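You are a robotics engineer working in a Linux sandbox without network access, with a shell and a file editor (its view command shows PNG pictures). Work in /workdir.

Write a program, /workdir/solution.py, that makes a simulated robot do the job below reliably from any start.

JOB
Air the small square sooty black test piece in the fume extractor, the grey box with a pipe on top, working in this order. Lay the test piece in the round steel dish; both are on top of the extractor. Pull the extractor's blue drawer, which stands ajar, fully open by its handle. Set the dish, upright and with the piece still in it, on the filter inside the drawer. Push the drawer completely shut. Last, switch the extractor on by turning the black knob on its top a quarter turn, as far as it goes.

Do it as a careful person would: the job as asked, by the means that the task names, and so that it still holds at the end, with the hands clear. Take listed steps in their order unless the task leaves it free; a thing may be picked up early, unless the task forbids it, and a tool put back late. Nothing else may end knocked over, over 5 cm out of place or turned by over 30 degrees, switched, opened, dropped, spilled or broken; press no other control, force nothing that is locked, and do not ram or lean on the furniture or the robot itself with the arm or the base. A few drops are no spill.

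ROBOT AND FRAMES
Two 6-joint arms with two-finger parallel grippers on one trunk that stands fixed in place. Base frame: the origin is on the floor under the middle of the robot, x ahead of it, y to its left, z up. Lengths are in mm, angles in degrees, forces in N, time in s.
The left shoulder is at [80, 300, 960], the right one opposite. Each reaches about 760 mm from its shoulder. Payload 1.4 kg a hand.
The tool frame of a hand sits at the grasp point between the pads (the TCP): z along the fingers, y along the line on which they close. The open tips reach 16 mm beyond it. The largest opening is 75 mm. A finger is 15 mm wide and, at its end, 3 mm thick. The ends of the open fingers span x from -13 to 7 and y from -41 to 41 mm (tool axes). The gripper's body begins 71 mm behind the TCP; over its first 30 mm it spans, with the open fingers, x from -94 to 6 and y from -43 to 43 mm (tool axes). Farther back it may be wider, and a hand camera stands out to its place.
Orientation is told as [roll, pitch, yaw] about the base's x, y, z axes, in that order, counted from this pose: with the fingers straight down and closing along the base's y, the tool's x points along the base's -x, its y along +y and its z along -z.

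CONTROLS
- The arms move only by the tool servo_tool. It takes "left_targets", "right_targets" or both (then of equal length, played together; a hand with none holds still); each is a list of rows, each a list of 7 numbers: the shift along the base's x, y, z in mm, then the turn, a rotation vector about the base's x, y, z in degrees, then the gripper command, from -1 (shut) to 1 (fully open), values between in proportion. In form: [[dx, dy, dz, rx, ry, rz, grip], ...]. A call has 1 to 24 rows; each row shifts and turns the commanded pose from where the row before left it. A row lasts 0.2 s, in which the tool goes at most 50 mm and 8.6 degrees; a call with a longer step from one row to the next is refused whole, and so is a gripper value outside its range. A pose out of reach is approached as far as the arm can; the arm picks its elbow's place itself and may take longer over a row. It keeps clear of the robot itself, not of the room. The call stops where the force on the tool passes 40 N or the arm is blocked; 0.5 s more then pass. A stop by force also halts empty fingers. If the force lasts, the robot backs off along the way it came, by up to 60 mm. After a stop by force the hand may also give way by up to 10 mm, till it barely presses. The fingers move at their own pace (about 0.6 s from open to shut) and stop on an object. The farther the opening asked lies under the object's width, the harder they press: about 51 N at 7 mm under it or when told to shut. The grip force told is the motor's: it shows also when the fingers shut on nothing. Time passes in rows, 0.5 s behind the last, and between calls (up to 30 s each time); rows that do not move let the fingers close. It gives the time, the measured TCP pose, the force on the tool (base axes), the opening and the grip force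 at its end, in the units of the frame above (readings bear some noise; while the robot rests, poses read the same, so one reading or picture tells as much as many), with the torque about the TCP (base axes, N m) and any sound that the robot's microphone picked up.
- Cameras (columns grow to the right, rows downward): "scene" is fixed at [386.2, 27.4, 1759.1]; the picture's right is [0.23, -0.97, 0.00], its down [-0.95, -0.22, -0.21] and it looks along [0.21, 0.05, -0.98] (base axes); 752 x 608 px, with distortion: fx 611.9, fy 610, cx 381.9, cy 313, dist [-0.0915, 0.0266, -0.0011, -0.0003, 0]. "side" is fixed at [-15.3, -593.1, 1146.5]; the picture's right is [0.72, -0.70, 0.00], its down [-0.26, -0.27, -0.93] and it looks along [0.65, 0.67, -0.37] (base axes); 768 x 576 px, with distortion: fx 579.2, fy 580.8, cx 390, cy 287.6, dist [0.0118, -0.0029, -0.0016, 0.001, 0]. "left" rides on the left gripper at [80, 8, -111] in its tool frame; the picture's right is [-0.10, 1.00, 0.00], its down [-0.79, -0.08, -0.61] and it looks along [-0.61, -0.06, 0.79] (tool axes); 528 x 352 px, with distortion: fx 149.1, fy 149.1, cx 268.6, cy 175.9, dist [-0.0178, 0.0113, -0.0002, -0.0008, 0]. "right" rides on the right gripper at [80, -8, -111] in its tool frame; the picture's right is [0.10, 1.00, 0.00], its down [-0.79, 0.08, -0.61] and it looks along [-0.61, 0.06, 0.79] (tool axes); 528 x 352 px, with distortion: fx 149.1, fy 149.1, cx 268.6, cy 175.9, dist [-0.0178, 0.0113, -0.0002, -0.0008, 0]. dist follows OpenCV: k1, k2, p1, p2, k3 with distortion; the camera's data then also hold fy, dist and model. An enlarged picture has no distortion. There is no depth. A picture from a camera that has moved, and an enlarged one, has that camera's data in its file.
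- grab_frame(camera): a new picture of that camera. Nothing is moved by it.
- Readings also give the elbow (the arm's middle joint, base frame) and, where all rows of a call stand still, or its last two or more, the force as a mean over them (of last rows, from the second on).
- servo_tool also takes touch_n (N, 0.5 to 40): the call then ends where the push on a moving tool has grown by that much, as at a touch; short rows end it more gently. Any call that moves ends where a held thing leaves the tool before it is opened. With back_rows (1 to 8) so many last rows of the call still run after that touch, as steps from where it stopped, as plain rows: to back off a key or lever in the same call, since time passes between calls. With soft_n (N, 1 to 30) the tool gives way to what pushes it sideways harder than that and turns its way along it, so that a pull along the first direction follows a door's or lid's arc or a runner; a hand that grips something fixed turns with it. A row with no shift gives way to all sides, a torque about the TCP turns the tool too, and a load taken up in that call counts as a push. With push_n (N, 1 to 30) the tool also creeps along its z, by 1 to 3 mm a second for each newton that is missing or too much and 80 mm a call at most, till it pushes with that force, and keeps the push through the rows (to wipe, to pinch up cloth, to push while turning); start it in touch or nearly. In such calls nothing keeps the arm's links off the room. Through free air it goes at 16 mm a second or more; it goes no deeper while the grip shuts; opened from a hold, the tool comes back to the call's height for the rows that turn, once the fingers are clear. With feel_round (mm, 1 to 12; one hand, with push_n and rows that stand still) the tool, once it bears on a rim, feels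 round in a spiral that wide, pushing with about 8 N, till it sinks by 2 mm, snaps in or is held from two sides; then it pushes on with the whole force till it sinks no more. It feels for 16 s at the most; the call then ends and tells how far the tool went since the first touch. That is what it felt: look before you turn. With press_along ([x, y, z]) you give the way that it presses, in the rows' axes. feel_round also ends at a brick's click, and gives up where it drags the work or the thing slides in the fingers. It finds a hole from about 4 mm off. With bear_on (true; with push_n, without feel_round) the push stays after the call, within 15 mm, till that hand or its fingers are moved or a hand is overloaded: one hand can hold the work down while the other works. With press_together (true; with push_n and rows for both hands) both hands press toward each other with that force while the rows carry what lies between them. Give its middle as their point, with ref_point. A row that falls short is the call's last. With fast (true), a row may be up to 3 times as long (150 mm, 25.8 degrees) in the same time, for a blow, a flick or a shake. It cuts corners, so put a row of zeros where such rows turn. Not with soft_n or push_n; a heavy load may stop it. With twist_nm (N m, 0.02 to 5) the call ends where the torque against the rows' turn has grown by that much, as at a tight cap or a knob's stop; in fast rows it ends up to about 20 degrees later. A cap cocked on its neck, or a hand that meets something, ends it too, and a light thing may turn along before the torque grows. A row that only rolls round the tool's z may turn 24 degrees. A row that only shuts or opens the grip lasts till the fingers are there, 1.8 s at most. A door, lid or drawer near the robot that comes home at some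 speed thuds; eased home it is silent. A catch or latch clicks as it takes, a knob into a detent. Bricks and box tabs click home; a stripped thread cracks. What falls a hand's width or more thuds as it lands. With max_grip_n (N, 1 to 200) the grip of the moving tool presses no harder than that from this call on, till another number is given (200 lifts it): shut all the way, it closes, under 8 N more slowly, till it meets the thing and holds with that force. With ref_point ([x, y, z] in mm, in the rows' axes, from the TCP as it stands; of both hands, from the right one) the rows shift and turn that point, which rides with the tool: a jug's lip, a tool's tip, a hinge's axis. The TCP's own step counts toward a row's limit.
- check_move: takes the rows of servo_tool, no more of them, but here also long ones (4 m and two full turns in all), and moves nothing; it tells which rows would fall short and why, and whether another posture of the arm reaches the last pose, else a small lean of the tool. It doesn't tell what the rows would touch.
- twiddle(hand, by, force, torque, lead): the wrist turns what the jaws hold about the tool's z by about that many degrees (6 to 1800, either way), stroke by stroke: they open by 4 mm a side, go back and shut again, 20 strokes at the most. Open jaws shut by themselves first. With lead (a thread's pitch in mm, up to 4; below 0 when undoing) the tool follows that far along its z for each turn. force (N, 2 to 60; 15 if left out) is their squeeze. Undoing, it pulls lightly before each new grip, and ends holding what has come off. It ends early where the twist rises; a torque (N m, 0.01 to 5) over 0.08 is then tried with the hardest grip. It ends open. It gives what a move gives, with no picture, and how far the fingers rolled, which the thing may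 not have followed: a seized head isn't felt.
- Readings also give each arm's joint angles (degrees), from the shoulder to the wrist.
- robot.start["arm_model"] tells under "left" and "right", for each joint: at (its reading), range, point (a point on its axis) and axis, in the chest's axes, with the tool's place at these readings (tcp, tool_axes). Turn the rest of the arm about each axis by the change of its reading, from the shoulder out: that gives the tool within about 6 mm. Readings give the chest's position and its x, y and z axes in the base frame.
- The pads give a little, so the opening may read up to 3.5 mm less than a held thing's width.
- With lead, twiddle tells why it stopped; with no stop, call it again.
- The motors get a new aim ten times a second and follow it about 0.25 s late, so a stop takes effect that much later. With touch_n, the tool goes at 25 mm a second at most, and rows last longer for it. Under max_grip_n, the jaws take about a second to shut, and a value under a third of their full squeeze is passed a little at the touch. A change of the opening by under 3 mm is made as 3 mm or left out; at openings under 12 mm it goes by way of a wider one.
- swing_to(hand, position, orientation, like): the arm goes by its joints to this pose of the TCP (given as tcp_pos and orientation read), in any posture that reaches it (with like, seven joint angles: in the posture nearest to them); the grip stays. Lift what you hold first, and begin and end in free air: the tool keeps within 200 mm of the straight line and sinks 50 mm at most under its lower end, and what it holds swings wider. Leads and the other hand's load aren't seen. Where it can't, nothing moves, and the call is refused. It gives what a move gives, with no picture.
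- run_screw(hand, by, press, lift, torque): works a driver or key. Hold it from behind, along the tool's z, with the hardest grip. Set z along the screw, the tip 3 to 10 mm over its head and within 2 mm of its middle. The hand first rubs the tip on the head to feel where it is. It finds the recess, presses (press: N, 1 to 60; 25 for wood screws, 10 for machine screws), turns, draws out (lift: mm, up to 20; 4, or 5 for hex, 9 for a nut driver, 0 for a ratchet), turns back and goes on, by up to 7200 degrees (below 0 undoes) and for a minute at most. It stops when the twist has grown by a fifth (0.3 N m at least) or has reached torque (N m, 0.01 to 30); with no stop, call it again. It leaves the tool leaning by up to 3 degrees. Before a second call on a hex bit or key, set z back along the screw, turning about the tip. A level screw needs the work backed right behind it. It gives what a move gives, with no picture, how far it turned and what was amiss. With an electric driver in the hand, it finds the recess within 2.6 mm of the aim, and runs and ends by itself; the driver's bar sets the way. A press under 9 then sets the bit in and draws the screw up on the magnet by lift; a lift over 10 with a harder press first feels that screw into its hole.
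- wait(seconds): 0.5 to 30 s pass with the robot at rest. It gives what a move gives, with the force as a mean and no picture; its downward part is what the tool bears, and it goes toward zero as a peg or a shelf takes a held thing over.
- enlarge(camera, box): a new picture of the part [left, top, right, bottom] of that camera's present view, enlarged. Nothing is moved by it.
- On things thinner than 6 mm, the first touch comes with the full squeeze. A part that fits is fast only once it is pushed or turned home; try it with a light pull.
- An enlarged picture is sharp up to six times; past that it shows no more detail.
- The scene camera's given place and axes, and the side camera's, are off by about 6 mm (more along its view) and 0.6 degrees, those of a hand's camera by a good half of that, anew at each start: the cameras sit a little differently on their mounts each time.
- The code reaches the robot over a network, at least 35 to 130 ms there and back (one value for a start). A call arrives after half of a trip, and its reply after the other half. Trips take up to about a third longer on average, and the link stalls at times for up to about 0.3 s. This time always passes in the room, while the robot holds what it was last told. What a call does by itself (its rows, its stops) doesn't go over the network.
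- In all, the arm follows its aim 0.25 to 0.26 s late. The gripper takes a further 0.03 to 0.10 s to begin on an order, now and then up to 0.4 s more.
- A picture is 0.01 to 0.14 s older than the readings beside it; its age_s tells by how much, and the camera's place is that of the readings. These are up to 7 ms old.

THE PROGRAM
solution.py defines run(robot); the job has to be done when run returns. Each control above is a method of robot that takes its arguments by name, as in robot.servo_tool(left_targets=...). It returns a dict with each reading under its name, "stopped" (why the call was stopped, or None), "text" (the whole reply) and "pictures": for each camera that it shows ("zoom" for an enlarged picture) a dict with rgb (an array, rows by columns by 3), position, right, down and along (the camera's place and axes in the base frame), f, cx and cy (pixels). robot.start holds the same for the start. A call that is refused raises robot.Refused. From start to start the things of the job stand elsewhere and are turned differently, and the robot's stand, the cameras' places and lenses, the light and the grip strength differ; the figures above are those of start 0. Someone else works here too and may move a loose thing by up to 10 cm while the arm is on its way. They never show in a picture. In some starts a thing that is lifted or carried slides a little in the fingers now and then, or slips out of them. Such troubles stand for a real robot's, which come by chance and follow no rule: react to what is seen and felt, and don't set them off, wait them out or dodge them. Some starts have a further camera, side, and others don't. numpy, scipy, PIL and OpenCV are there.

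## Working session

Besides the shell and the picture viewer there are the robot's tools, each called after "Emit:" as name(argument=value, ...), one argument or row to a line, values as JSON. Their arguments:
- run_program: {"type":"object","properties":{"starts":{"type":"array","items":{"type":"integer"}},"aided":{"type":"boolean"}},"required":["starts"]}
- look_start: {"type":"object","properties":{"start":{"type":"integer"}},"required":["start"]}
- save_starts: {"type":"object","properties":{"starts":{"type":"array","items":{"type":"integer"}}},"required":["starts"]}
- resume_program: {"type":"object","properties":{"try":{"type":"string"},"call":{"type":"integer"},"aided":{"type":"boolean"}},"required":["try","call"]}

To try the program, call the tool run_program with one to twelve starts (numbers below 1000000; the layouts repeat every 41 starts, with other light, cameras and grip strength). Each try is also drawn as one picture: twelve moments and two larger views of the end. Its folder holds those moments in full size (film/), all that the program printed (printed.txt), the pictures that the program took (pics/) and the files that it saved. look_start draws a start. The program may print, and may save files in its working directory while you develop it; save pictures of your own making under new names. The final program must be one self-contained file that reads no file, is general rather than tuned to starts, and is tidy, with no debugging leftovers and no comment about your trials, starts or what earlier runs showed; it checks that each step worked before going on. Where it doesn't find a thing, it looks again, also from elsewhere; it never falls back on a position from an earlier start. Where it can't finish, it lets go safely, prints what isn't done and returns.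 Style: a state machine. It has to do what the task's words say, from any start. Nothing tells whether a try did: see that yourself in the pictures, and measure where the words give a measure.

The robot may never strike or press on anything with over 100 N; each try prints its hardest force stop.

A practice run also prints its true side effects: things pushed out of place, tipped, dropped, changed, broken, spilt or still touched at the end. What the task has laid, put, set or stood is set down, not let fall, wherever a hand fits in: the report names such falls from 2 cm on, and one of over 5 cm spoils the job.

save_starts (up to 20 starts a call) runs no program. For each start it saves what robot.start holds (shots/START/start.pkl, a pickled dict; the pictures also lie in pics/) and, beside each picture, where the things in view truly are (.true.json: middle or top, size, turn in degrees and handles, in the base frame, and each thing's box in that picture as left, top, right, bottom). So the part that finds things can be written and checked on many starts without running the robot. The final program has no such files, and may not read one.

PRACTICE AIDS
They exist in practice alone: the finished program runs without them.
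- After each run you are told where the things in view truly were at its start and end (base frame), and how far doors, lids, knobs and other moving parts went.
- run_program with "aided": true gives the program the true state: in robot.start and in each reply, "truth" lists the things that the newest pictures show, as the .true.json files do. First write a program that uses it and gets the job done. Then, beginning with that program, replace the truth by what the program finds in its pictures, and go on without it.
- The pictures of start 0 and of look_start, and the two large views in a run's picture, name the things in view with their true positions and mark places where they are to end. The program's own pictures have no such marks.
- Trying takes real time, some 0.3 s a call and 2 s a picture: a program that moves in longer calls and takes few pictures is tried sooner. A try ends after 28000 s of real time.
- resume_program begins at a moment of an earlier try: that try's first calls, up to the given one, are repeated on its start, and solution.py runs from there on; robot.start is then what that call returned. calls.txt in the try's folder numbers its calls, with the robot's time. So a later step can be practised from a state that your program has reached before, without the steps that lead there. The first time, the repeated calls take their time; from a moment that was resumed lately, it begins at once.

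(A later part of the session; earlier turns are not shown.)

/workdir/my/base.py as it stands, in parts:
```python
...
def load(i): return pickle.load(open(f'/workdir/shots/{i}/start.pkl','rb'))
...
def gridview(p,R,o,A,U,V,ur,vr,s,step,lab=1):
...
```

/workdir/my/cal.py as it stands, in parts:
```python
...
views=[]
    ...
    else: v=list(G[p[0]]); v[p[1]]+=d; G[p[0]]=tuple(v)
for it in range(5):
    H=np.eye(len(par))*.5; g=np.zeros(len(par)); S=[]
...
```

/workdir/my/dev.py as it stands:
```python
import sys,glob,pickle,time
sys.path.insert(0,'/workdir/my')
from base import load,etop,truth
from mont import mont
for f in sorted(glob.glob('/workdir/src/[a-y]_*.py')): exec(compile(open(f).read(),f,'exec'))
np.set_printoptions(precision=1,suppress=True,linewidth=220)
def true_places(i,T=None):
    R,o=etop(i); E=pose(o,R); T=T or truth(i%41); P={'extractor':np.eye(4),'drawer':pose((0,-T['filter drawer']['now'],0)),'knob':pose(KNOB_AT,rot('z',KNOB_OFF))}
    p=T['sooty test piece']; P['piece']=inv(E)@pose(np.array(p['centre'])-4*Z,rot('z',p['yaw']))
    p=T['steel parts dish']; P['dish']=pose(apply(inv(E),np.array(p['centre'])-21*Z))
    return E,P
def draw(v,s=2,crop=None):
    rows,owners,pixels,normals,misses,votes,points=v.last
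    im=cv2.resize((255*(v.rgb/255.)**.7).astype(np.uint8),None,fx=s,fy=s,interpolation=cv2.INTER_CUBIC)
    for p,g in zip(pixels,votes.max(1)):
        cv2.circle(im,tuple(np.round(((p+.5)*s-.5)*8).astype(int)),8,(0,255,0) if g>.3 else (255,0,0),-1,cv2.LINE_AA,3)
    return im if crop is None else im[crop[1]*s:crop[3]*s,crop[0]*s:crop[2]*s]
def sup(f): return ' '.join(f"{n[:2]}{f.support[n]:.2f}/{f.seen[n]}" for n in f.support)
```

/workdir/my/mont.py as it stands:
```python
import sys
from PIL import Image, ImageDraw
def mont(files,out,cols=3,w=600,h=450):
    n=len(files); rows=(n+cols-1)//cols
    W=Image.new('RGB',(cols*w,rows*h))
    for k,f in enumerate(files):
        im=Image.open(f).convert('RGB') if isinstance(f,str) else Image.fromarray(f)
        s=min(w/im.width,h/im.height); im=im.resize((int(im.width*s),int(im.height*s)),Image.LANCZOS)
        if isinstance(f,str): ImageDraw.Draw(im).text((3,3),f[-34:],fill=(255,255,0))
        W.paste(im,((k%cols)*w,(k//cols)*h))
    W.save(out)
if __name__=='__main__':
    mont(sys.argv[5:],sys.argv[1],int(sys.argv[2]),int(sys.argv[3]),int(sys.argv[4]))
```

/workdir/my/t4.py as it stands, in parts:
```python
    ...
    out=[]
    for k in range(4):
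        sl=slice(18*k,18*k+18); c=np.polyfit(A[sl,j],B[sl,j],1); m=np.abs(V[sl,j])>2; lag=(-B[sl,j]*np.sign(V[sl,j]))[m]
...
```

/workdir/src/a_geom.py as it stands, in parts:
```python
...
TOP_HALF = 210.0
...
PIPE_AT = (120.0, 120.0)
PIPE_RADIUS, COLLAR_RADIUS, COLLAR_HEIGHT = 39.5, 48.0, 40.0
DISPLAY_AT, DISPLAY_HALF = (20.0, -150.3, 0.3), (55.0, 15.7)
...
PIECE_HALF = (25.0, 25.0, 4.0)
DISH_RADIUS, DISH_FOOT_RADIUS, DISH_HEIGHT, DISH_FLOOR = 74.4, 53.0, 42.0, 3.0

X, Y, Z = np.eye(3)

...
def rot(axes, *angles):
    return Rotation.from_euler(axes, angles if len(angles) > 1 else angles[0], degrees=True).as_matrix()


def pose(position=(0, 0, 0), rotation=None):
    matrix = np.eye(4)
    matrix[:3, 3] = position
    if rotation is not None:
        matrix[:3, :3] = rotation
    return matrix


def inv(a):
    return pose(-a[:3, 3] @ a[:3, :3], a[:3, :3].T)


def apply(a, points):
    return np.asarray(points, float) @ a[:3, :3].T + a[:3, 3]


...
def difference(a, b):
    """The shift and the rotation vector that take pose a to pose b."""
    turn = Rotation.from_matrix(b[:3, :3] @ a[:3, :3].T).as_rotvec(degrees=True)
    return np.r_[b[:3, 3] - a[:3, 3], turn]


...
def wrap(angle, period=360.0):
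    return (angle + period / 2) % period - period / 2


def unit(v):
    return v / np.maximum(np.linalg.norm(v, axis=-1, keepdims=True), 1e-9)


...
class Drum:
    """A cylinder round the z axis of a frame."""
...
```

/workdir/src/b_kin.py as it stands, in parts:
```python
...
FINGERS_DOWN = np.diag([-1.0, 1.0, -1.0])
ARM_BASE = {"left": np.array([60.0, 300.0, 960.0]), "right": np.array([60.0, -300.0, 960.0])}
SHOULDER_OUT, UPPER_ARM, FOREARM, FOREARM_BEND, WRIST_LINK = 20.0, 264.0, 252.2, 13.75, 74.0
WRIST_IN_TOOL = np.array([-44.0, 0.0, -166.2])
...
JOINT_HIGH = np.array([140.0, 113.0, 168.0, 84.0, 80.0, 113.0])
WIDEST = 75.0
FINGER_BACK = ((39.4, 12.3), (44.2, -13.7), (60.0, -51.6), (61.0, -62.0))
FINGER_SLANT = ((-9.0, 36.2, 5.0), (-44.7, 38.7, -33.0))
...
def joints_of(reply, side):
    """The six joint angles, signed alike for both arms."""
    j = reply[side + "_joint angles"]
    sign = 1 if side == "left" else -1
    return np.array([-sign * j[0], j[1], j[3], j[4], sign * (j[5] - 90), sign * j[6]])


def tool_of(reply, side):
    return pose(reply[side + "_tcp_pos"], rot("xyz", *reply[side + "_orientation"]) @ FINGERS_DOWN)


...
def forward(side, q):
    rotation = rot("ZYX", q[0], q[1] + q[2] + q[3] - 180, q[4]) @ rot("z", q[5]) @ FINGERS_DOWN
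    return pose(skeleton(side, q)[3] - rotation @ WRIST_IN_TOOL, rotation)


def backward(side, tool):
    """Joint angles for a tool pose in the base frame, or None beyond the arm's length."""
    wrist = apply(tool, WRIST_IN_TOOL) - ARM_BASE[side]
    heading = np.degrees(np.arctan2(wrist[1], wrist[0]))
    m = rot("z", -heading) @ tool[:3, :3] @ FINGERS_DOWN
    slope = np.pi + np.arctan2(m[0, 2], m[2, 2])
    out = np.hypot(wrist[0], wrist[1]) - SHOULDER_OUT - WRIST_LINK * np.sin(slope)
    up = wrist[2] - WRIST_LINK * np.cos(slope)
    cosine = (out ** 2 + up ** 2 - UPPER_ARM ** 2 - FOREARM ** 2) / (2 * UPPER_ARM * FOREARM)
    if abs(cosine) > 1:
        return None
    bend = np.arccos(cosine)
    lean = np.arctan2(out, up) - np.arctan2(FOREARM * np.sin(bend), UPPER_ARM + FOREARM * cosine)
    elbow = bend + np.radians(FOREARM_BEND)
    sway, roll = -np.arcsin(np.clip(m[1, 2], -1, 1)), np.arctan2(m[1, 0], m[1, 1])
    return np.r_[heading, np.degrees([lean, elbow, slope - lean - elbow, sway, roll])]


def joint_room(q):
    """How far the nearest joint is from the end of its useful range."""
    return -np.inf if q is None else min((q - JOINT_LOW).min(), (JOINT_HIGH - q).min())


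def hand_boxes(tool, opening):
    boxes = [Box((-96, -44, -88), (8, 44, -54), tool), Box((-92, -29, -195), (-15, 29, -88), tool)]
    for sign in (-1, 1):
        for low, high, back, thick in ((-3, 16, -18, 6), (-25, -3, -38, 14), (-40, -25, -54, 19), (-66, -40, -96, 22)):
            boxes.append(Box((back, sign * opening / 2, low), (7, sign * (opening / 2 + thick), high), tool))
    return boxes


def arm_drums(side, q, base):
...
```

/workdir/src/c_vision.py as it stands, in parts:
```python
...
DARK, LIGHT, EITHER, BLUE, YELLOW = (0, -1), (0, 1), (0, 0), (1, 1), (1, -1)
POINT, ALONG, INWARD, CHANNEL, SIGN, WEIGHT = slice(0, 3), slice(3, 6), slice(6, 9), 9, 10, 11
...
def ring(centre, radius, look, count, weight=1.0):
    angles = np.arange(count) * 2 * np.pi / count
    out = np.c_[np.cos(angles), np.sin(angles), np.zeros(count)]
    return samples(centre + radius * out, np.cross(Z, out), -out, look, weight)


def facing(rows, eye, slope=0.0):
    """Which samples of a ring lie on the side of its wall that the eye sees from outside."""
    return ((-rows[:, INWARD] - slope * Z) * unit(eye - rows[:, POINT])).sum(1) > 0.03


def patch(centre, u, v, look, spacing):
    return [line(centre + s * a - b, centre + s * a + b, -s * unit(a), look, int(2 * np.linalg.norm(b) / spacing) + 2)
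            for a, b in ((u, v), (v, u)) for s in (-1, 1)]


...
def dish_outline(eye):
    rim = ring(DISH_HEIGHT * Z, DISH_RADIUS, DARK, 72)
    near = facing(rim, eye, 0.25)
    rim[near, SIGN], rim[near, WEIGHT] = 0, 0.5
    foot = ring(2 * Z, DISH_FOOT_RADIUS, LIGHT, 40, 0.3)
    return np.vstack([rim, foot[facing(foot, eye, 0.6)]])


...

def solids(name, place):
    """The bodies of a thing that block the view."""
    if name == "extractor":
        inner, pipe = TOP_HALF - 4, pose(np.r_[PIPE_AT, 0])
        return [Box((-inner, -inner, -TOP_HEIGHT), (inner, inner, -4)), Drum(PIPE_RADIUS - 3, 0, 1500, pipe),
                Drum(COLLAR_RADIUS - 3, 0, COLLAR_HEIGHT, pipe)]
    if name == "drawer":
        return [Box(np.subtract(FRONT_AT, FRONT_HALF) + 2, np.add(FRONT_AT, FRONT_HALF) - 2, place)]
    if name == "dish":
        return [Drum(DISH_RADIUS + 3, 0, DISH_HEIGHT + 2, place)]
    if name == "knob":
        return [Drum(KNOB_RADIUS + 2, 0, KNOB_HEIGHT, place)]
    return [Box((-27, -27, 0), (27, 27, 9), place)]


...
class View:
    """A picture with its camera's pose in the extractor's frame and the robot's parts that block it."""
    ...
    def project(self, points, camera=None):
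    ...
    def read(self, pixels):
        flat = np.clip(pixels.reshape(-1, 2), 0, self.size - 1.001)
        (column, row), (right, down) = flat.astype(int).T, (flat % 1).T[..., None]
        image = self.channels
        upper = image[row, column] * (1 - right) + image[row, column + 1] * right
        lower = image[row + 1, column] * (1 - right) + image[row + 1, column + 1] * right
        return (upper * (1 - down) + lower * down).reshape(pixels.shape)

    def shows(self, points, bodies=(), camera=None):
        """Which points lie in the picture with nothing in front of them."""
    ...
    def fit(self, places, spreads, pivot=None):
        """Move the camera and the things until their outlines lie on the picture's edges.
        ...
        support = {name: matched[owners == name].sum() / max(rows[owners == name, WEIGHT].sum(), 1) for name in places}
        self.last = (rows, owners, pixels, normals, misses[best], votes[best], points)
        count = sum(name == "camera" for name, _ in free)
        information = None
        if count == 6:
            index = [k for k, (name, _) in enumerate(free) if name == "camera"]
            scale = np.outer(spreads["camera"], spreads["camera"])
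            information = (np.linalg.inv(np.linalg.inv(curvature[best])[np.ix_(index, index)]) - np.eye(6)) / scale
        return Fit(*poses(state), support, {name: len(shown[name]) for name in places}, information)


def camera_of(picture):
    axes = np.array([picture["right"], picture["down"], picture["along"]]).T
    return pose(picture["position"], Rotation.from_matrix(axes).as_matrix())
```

```bash
cd /workdir; python3 - <<'E'
s=open('src/a_geom.py').read()
s=s.replace('''    return Rotation.from_euler(axes, angles if len(angles) > 1 else angles[0], degrees=True).as_matrix()
''','''    """The product of turns about the named axes, the first one outermost."""
    matrix = np.eye(3)
    for axis, angle in zip(axes, np.radians(angles)):
        i, j = {"x": (1, 2), "y": (2, 0), "z": (0, 1)}[axis]
        turn = np.eye(3)
        turn[i, i] = turn[j, j] = np.cos(angle)
        turn[j, i], turn[i, j] = np.sin(angle), -np.sin(angle)
        matrix = matrix @ turn
    return matrix
''')
s=s.rstrip()+'''


class Bowl(Drum):
    """The dish as a hollow body."""

    def __init__(self, frame):
        super().__init__(DISH_RADIUS + 2, 0, DISH_HEIGHT + 1, frame)

    def distance(self, points):
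        local = apply(inv(self.frame), points)
        foot = np.array([DISH_WALL_FOOT, 0.0])
        wall = np.array([DISH_WALL_TOP, DISH_HEIGHT - 2]) - foot
        offset = np.stack([np.hypot(local[..., 0], local[..., 1]), local[..., 2]], -1) - foot
        share = np.clip(offset @ wall / (wall @ wall), 0, 1)
        return np.linalg.norm(offset - share[..., None] * wall, axis=-1) - 2.5

    def hides(self, eye, points, margin=0.0):
        start, local = apply(inv(self.frame), eye), apply(inv(self.frame), points)
        share = (DISH_HEIGHT - start[2]) / (local[..., 2:] - start[2] - 1e-9)
        mouth = (start + share * (local - start))[..., :2]
        within = np.maximum(np.linalg.norm(mouth, axis=-1), np.linalg.norm(local[..., :2], axis=-1)) < DISH_WALL_TOP - 3
        return super().hides(eye, points, margin) & ~(within & (local[..., 2] > 1) & (start[2] > DISH_HEIGHT))


'''
s=s.replace("74.4, 53.0, 42.0, 3.0\n","74.4, 53.0, 42.0, 3.0\nDISH_WALL_FOOT, DISH_WALL_TOP = 60.0, 72.0\n")
open('src/a_geom.py','w').write(s)
s=open('src/b_kin.py').read()
s=s.replace('rot("xyz", *reply[side + "_orientation"])','rot("zyx", *reply[side + "_orientation"][::-1])').replace('rot("ZYX", q[0], q[1] + q[2] + q[3] - 180, q[4]) @ rot("z", q[5])','rot("zyxz", q[0], q[1] + q[2] + q[3] - 180, q[4], q[5])')
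a=s.index("def backward"); b=s.index("def joint_room")
s=s[:a]+'''def fold(out, up, pitch):
    """Shoulder, elbow and wrist angles that bring the forearm's end there, or None beyond the arm's length."""
    cosine = (out ** 2 + up ** 2 - UPPER_ARM ** 2 - FOREARM ** 2) / (2 * UPPER_ARM * FOREARM)
    if abs(cosine) > 1:
        return None
    bend = np.arccos(cosine)
    lean = np.degrees(np.arctan2(out, up) - np.arctan2(FOREARM * np.sin(bend), UPPER_ARM + FOREARM * cosine))
    elbow = np.degrees(bend) + FOREARM_BEND
    return np.array([lean, elbow, pitch + 180 - lean - elbow])


def extension(q):
    """How far out and up from the shoulder the forearm ends."""
    slopes = np.radians([q[1], q[1] + q[2] - FOREARM_BEND])
    return np.array([np.sin(slopes), np.cos(slopes)]) @ (UPPER_ARM, FOREARM)


def backward(side, tool):
    """Joint angles for a tool pose in the base frame, or None beyond the arm's length."""
    wrist = apply(tool, WRIST_IN_TOOL) - ARM_BASE[side]
    heading = np.degrees(np.arctan2(wrist[1], wrist[0]))
    m = rot("z", -heading) @ tool[:3, :3] @ FINGERS_DOWN
    pitch, sway, roll = np.arctan2(m[0, 2], m[2, 2]), -np.arcsin(np.clip(m[1, 2], -1, 1)), np.arctan2(m[1, 0], m[1, 1])
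    middle = fold(np.hypot(wrist[0], wrist[1]) - SHOULDER_OUT + WRIST_LINK * np.sin(pitch),
                  wrist[2] + WRIST_LINK * np.cos(pitch), np.degrees(pitch))
    return None if middle is None else np.r_[heading, middle, np.degrees([sway, roll])]


def blend(a, b, share):
    """A posture between two others; what stands upright in the hand at both stays upright."""
    ups = [rot("yxz", q[1:4].sum() - 180, q[4], q[5])[2] for q in (a, b)]
    heading, roll = (a + share * (b - a))[[0, 5]]
    up = rot("z", roll) @ unit(ups[0] + share * (ups[1] - ups[0]))
    middle = fold(*(extension(a) + share * (extension(b) - extension(a))), -np.degrees(np.arcsin(up[0])))
    return np.r_[heading, middle, np.degrees(np.arctan2(up[1], up[2])), roll]


def raised(q, height, retreat=0.0):
    """The posture with the hand that much higher, and drawn in at least as far as the arm's length demands."""
    out, up = extension(q)
    longest = max(np.hypot(out, up), 0.98 * (UPPER_ARM + FOREARM))
    up = min(up + height, 0.8 * longest)
    out = min(max(out - retreat, min(out, 220.0)), np.sqrt(longest ** 2 - up ** 2))
    return np.r_[q[0], fold(out, up, q[1:4].sum() - 180), q[4:]]


def droop(q):
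    """How far the arm's weight bends it beyond what the joints read."""
    upper, fore, hand = np.sin(np.radians([q[1], q[1] + q[2] - FOREARM_BEND, q[1:4].sum()]))
    hanging, sway = -np.cos(np.radians(q[1:4].sum())), np.radians(q[4])
    wrist = (1.07 + 0.52 * np.cos(sway)) * hand
    elbow = 5.1 * fore + wrist
    return np.array([0, 8.5 * upper + elbow, elbow, wrist, -0.52 * hanging * np.sin(sway), 0]) * GIVE


'''+s[b:]
s=s.replace("WIDEST = 75.0\n","""GIVE = np.array([0.0, 0.04, 0.04, 0.45, 1.4, 0.0])
STICTION = np.array([0.2, 0.75, 0.55, 0.4, 0.3, 0.35])
WIDEST = 75.0
""")
s=s.rstrip()+'''


def hand_points(side, opening):
    """Points on the hand's surface, camera included, in the tool's frame."""
    gap = opening / 2
    points = [(x, sign * (gap + y), z) for sign in (-1, 1)
              for z in (15.5, 8, 0, -8, -16, -24, -32, -42, -52, -63)
              for y in (0, np.interp(z, (-52, -14, 16), (23, 6.7, 2.5)))
              for x in np.linspace(6.5, np.interp(z, (-52, -33, 16), (-90, -45, -4)), 4)]
    points += itertools.product((-94, -69, -44, -19, 6), (-43, -21, 0, 21, 43), (-62, -85))
    points += [(-44 + 30 * x, 30 * y, z) for x, y in ((1, 0), (-1.6, 0), (0, 1), (0, -1)) for z in (-110, -145, -185)]
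    camera = pose((87.5, 9 if side == "left" else -9, -120.5), rot("y", -37.6))
    points += list(apply(camera, list(itertools.product((-11.5, 11.5), repeat=3))))
    points += [(x, 0, -116) for x in (0, 20, 40, 60)]
    return np.array(points)


'''
open('src/b_kin.py','w').write(s)
s=open('src/c_vision.py').read()
s=s.replace("[Drum(DISH_RADIUS + 3, 0, DISH_HEIGHT + 2, place)]","[Bowl(place)]")
s=s.replace('''def camera_of(picture):''','''    def sweep(self, rows, plane, half, cell, yaws, count):
        """The likeliest places of a flat outline within a square of a plane."""
        size = int(np.linalg.norm(rows[:, :2], axis=1).max() / cell) + 1
        ticks = cell * np.arange(-int(half / cell) - size, int(half / cell) + size + 1)
        grid = apply(plane, np.dstack([*np.meshgrid(ticks, ticks), np.full((len(ticks),) * 2, rows[:, 2].max())]))
        flat = cv2.GaussianBlur(self.read(self.project(grid)), (0, 0), 0.7)
        slopes = np.stack(np.gradient(flat, axis=(1, 0)), -1) / (flat[..., :1, None] + 25)
        slopes *= self.shows(grid)[..., None, None] / (np.linalg.norm(slopes, axis=-1, keepdims=True) + 0.06)
        slopes = slopes.reshape(len(ticks), len(ticks), 4).astype(np.float32)
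        scores = []
        for yaw in yaws:
            pattern = np.zeros((2 * size + 1, 2 * size + 1, 2, 2), np.float32)
            cells = np.rint(rows[:, POINT] @ rot("z", -yaw) / cell).astype(int) + size
            step = unit((rows[:, INWARD] @ rot("z", -yaw))[:, :2]) * np.c_[rows[:, SIGN] * rows[:, WEIGHT]]
            np.add.at(pattern, (cells[:, 1], cells[:, 0], rows[:, CHANNEL].astype(int)), step)
            scores.append(cv2.matchTemplate(slopes, pattern.reshape(2 * size + 1, -1, 4), cv2.TM_CCORR))
        scores, ticks, found = np.array(scores), ticks[size:-size], []
        for _ in range(count):
            turn, row, column = np.unravel_index(scores.argmax(), scores.shape)
            found.append(plane @ pose((ticks[column], ticks[row], 0), rot("z", yaws[turn])))
            alike = np.abs(wrap(np.subtract(yaws, yaws[turn]))) < 86
            scores[alike, max(row - 5, 0):row + 6, max(column - 5, 0):column + 6] = -np.inf
        return found


def camera_of(picture):''').replace("information)\n\n\n    def sweep","information)\n\n    def sweep")
s=s.replace('''def solids(name, place):''','''def plan_view(name):
    """A thing's outline as seen from straight above."""
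    if name == "piece":
        return np.vstack(patch(2 * PIECE_HALF[2] * Z, PIECE_HALF[0] * X, PIECE_HALF[1] * Y, DARK, 4))
    if name == "dish":
        return ring(DISH_HEIGHT * Z, DISH_RADIUS, DARK, 90)
    return np.vstack(patch(0 * Z, (TOP_HALF - 2) * X, (TOP_HALF - 2) * Y, LIGHT, 10)
                     + patch(np.array(DISPLAY_AT), DISPLAY_HALF[0] * X, DISPLAY_HALF[1] * Y, DARK, 10)
                     + [ring(np.r_[PIPE_AT, 0], COLLAR_RADIUS, BLUE, 48)])


def solids(name, place):''')
open('src/c_vision.py','w').write(s)
E
cat > my/t5.py <<'E'
from dev import *
from base import gridview
for s in range(int(sys.argv[1]),int(sys.argv[2])):
    E,P=true_places(s); d=load(s); o=f'{s}'
    for c in('scene','side'):
        if c not in d['pictures']: continue
        p=d['pictures'][c]; t=time.time()
        scr=lambda B:sum([arm_drums(h,joints_of(d,h),B)+hand_boxes(B@tool_of(d,h),75) for h in('left','right')],[])
        C=View(p,camera_of(p),scr(np.eye(4))).sweep(plan_view('extractor'),pose((300,0,800)),900,8,range(0,360,3),4)
        R=[]
        for e in C:
            v=View(p,inv(e)@camera_of(p),scr(inv(e))); f=v.fit({'extractor':np.eye(4)},{'camera':[8,8,8,.6,.6,1.5]},np.eye(4))
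            R.append((f.support['extractor']*f.seen['extractor'],f,v))
        R.sort(key=lambda x:-x[0]); _,f,v=R[0]; dd=difference(E,camera_of(p)@inv(f.camera)); v.camera=f.camera
        o+=f" |{'BAD' if np.abs(dd[:3]).max()>30 or np.abs(dd[3:]).max()>2.5 else ''} {R[0][0]:.0f}/{R[1][0]:.0f} {f.support['extractor']:.2f}"
        for n,yaws in(('dish',[0]),('piece',range(0,90,6))):
            R=[]
            for g in v.sweep(plan_view(n),np.eye(4),210,3,yaws,2):
                f=v.fit({'extractor':np.eye(4),n:g},{n:[3,3,0,0,0,4*(n=='piece')]}); R.append((f.support[n]*f.seen[n],f))
            R.sort(key=lambda x:-x[0]); f=R[0][1]
            o+=f" {n[0]} {np.linalg.norm((f.places[n]-P[n])[:2,3]):.0f}mm {R[0][0]:.0f}/{R[1][0]:.0f}"
    print(o)
print(time.time()-t)
E
(python3 my/t5.py 0 30 > my/o1 & python3 my/t5.py 30 60 > my/o2; wait; cat my/o1 my/o2)
```

```text
0 | 153/107 0.64 d 2mm 43/13 p 0mm 37/20 | 110/78 0.72 d 69mm 22/18 p 0mm 32/14
1 | 143/95 0.79 d 1mm 45/10 p 1mm 36/19 | 88/80 0.74 d 59mm 23/15 p 218mm 11/10
2 | 174/93 0.73 d 2mm 42/14 p 1mm 35/18 | 209/114 0.74 d 16mm 20/10 p 2mm 34/21
3 | 147/87 0.74 d 1mm 50/11 p 1mm 36/20
4 |BAD 71/70 0.42 d 240mm 24/21 p 287mm 12/9 | 152/107 0.71 d 2mm 48/14 p 1mm 37/26
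5 |BAD 72/68 0.38 d 211mm 22/17 p 326mm 16/9 | 165/89 0.73 d 1mm 40/12 p 1mm 36/18
6 | 174/114 0.73 d 1mm 38/14 p 1mm 37/14 | 174/93 0.77 d 0mm 36/36 p 0mm 36/17
7 | 158/92 0.80 d 1mm 38/25 p 1mm 26/14 | 177/111 0.74 d 8mm 24/11 p 1mm 37/21
8 | 160/106 0.77 d 2mm 30/29 p 1mm 36/13 | 121/81 0.68 d 2mm 43/13 p 1mm 37/8
9 | 158/88 0.77 d 1mm 31/30 p 1mm 36/9 | 143/95 0.79 d 1mm 43/10 p 1mm 36/19
10 | 172/94 0.74 d 6mm 27/19 p 1mm 36/15 | 208/112 0.74 d 20mm 27/15 p 1mm 38/22
11 | 147/109 0.67 d 2mm 43/8 p 1mm 34/7
12 | 155/87 0.68 d 1mm 36/13 p 0mm 36/17 | 132/94 0.67 d 1mm 30/10 p 1mm 32/18
13 | 154/99 0.71 d 1mm 41/16 p 1mm 35/21
14 | 164/111 0.68 d 10mm 18/11 p 1mm 35/16
15 | 225/124 0.80 d 1mm 58/28 p 0mm 35/16 | 170/114 0.73 d 1mm 35/7 p 1mm 36/19
16 | 163/93 0.74 d 0mm 32/17 p 2mm 28/12 | 135/92 0.74 d 1mm 37/9 p 1mm 37/14
17 | 173/111 0.78 d 1mm 40/7 p 1mm 34/20 | 165/85 0.77 d 1mm 44/43 p 1mm 35/17
18 | 105/73 0.81 d 1mm 53/20 p 1mm 22/13 | 162/98 0.72 d 5mm 28/13 p 0mm 36/19
19 | 156/103 0.65 d 2mm 43/14 p 1mm 36/13 | 146/99 0.71 d 6mm 43/15 p 244mm 15/15
20 |BAD 71/60 0.57 d 165mm 51/51 p 261mm 12/10 | 147/93 0.64 d 4mm 35/13 p 1mm 37/12
21 | 166/101 0.80 d 1mm 48/13 p 0mm 34/18 | 165/109 0.75 d 0mm 33/9 p 2mm 33/21
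22 | 123/82 0.57 d 2mm 51/14 p 1mm 37/16
23 | 182/111 0.76 d 16mm 24/12 p 0mm 36/11 | 180/111 0.79 d 2mm 41/8 p 1mm 36/20
24 | 137/106 0.65 d 1mm 38/15 p 1mm 36/17
25 | 189/117 0.78 d 0mm 33/13 p 1mm 37/21
26 |BAD 78/58 0.58 d 176mm 50/28 p 327mm 17/14 | 149/92 0.70 d 5mm 31/11 p 1mm 36/13
27 | 186/115 0.77 d 1mm 40/14 p 0mm 36/12 | 176/112 0.80 d 1mm 41/9 p 1mm 37/19
28 | 167/103 0.70 d 14mm 25/16 p 2mm 35/18 | 123/94 0.59 d 1mm 40/10 p 2mm 35/17
29 | 78/61 0.70 d 2mm 52/50 p 22mm 18/15 | 159/117 0.67 d 2mm 31/17 p 1mm 35/11
8.005919218063354
30 | 196/122 0.82 d 2mm 47/12 p 1mm 29/19 | 195/102 0.69 d 13mm 16/8 p 1mm 36/21
31 | 162/108 0.69 d 1mm 41/8 p 0mm 36/8 | 143/112 0.65 d 1mm 45/8 p 1mm 36/17
32 | 175/118 0.73 d 2mm 29/13 p 1mm 36/17 | 199/111 0.71 d 18mm 26/15 p 1mm 38/15
33 | 181/111 0.76 d 1mm 44/10 p 1mm 37/19
34 | 153/82 0.74 d 0mm 48/12 p 1mm 36/17
35 | 159/103 0.72 d 2mm 52/13 p 1mm 36/23
36 | 173/103 0.84 d 1mm 33/12 p 0mm 33/18 | 188/120 0.79 d 1mm 43/12 p 2mm 37/19
37 | 157/101 0.77 d 1mm 33/9 p 1mm 37/17 | 165/108 0.72 d 1mm 46/11 p 0mm 37/21
38 | 159/90 0.66 d 1mm 37/16 p 1mm 36/21 |BAD 49/46 0.41 d 31mm 31/24 p 343mm 18/15
39 |BAD 158/110 0.70 d 0mm 41/21 p 1mm 36/10 | 200/115 0.71 d 17mm 22/13 p 2mm 37/16
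40 | 160/107 0.68 d 4mm 25/14 p 1mm 36/13 | 111/87 0.65 d 2mm 35/12 p 2mm 36/20
41 | 157/116 0.65 d 3mm 43/13 p 1mm 37/17 | 194/115 0.69 d 16mm 24/15 p 1mm 37/16
42 | 163/108 0.70 d 3mm 52/11 p 2mm 37/22 | 111/76 0.71 d 174mm 17/14 p 218mm 13/12
43 | 84/67 0.74 d 92mm 28/21 p 259mm 13/7 | 151/94 0.74 d 0mm 34/9 p 1mm 35/21
44 | 150/90 0.71 d 2mm 52/10 p 2mm 36/21
45 | 171/101 0.75 d 1mm 40/11 p 1mm 36/25
46 | 156/78 0.75 d 0mm 45/44 p 1mm 36/17 | 220/114 0.79 d 20mm 25/8 p 1mm 38/18
47 | 180/104 0.76 d 1mm 41/13 p 0mm 36/17 | 133/92 0.77 d 1mm 35/12 p 1mm 35/21
48 | 172/96 0.73 d 0mm 37/12 p 1mm 36/17 | 145/90 0.73 d 2mm 39/10 p 1mm 36/20
49 | 92/62 0.62 d 113mm 19/19 p 3mm 18/5 | 163/104 0.75 d 1mm 34/11 p 0mm 37/17
50 | 188/107 0.78 d 0mm 41/14 p 1mm 35/17 | 137/84 0.64 d 0mm 39/10 p 1mm 36/20
51 | 166/98 0.71 d 4mm 25/14 p 1mm 37/20
52 | 116/86 0.69 d 1mm 30/8 p 223mm 15/15 | 152/115 0.66 d 2mm 37/10 p 1mm 35/10
53 | 170/111 0.70 d 1mm 42/13 p 0mm 37/19
54 | 159/93 0.69 d 1mm 49/15 p 1mm 37/21
55 | 154/110 0.64 d 2mm 37/11 p 1mm 36/8 | 136/86 0.70 d 150mm 16/14 p 350mm 20/18
56 | 145/92 0.80 d 1mm 47/9 p 239mm 18/16 | 181/118 0.75 d 10mm 24/12 p 0mm 37/21
57 | 154/108 0.71 d 1mm 34/11 p 1mm 37/14 | 175/119 0.78 d 2mm 35/9 p 1mm 36/12
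58 | 115/73 0.82 d 159mm 19/15 p 5mm 18/11 | 172/100 0.72 d 1mm 43/14 p 1mm 33/21
59 | 183/103 0.76 d 1mm 36/14 p 1mm 37/20
8.224408626556396
```

```bash
cd /workdir; cat > my/t6.py <<'E'
from dev import *
ims=[]
for s,c in [(14,'scene'),(23,'scene'),(2,'side'),(28,'scene'),(30,'side'),(7,'side'),(56,'side'),(10,'scene'),(39,'scene'),(1,'scene')]:
    E,P=true_places(s); p=load(s)['pictures'][c]
    v=View(p,inv(E)@camera_of(p)); f=v.fit(P,{'camera':[8,8,8,.8,.8,.8]})
    if s==39: print(difference(E,camera_of(p)@inv(f.camera)))
    u=v.project(P['dish'][:3,3]+30*Z,f.camera).astype(int); ims.append(np.ascontiguousarray(p['rgb'][u[1]-65:u[1]+65,u[0]-65:u[0]+65]))
mont(ims,'my/s.png',5,320,320)
E
python3 my/t6.py
```

```text
[  4.6 -33.2  10.8  -1.5  -0.2  -0.3]
```

View /workdir/my/s.png

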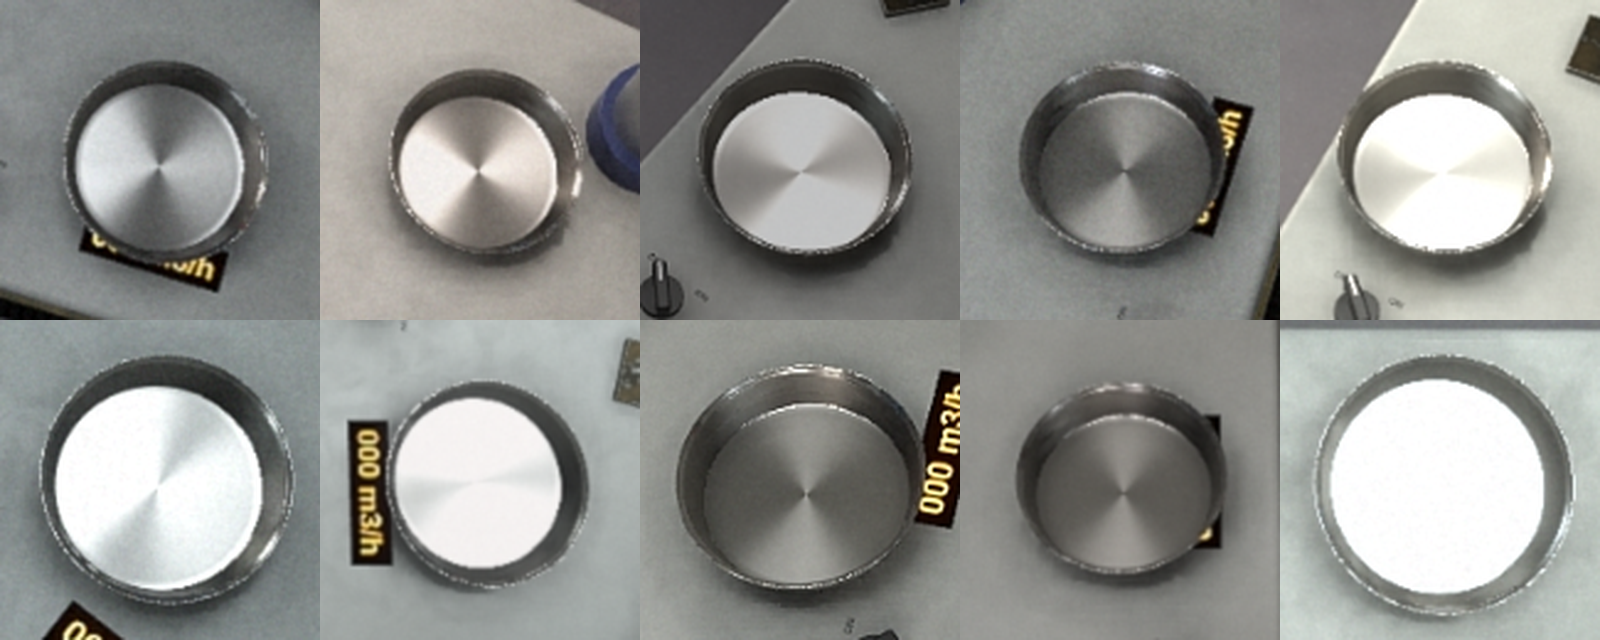

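```bash
cd /workdir; python3 - <<'E'
s=open('src/c_vision.py').read()
s=s.replace('''    return np.vstack([rim, foot[facing(foot, eye, 0.6)]])''','''    floor = ring(DISH_FLOOR * Z, DISH_FLOOR_RADIUS, LIGHT, 48, 0.7)
    return np.vstack([rim, foot[facing(foot, eye, 0.6)], floor[~Bowl(np.eye(4)).hides(eye, floor[:, POINT])]])''')
open('src/c_vision.py','w').write(s)
s=open('src/a_geom.py').read()
s=s.replace("DISH_WALL_FOOT, DISH_WALL_TOP = 60.0, 72.0","DISH_FLOOR_RADIUS, DISH_WALL_FOOT, DISH_WALL_TOP = 61.0, 62.0, 73.0")
open('src/a_geom.py','w').write(s)
s=open('my/cal.py').read()
import re
s=re.sub(r"par=\[.*\n","par=[(n,None) for n in ('DISH_RADIUS','DISH_HEIGHT','DISH_FOOT_RADIUS','DISH_FLOOR','DISH_FLOOR_RADIUS')]; views=views[:144:5]+[v for v in views[144:] if v[3] is None][::2]\n",s).replace("range(5)","range(4)").replace("*1.4","")
open('my/cal3.py','w').write(s)
E
python3 my/cal3.py
cat > my/t7.py <<'E'
from dev import *
from base import gridview
E,P=true_places(24); p=load(24)['pictures']['scene']
a=gridview(p,np.eye(3),np.zeros(3),[0,0,893],[1,0,0],[0,1,0],(-200,300),(-300,550),.8,50)
Zs=[r['pictures']['zoom'] for r in pickle.load(open('runs/004_start0/zooms.pkl','rb'))]
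E,P=true_places(0); v=View(Zs[3],inv(E)@camera_of(Zs[3])); f=v.fit(P,{'camera':[8,8,8,.8,.8,.8]}); v=View(Zs[0],f.camera); f=v.fit(P,{'camera':[1,1,1,.1,.1,.1]})
p=dict(Zs[0]); p['position']=f.camera[:3,3]; p['right'],p['down'],p['along']=f.camera[:3,:3].T
b=gridview(p,np.eye(3),P['dish'][:3,3],[0,0,0],[1,0,0],[0,0,1],(-110,20),(-20,65),8,10)
cv2.imwrite('my/s.png',np.hstack([a,b])[...,::-1])
E
python3 my/t7.py
```

```text
[73.7 57.8 70.1 85.2 48.6]
[73.7 57.6 70.1 85.3 51.4]
[73.6 57.5 69.4 85.2 54.8]
[73.5 57.5 69.4 85.3 58.2]
{'DISH_RADIUS': 74.0, 'DISH_HEIGHT': 42.6, 'DISH_FOOT_RADIUS': 53.4, 'DISH_FLOOR': 13.0, 'DISH_FLOOR_RADIUS': 63.1}
```

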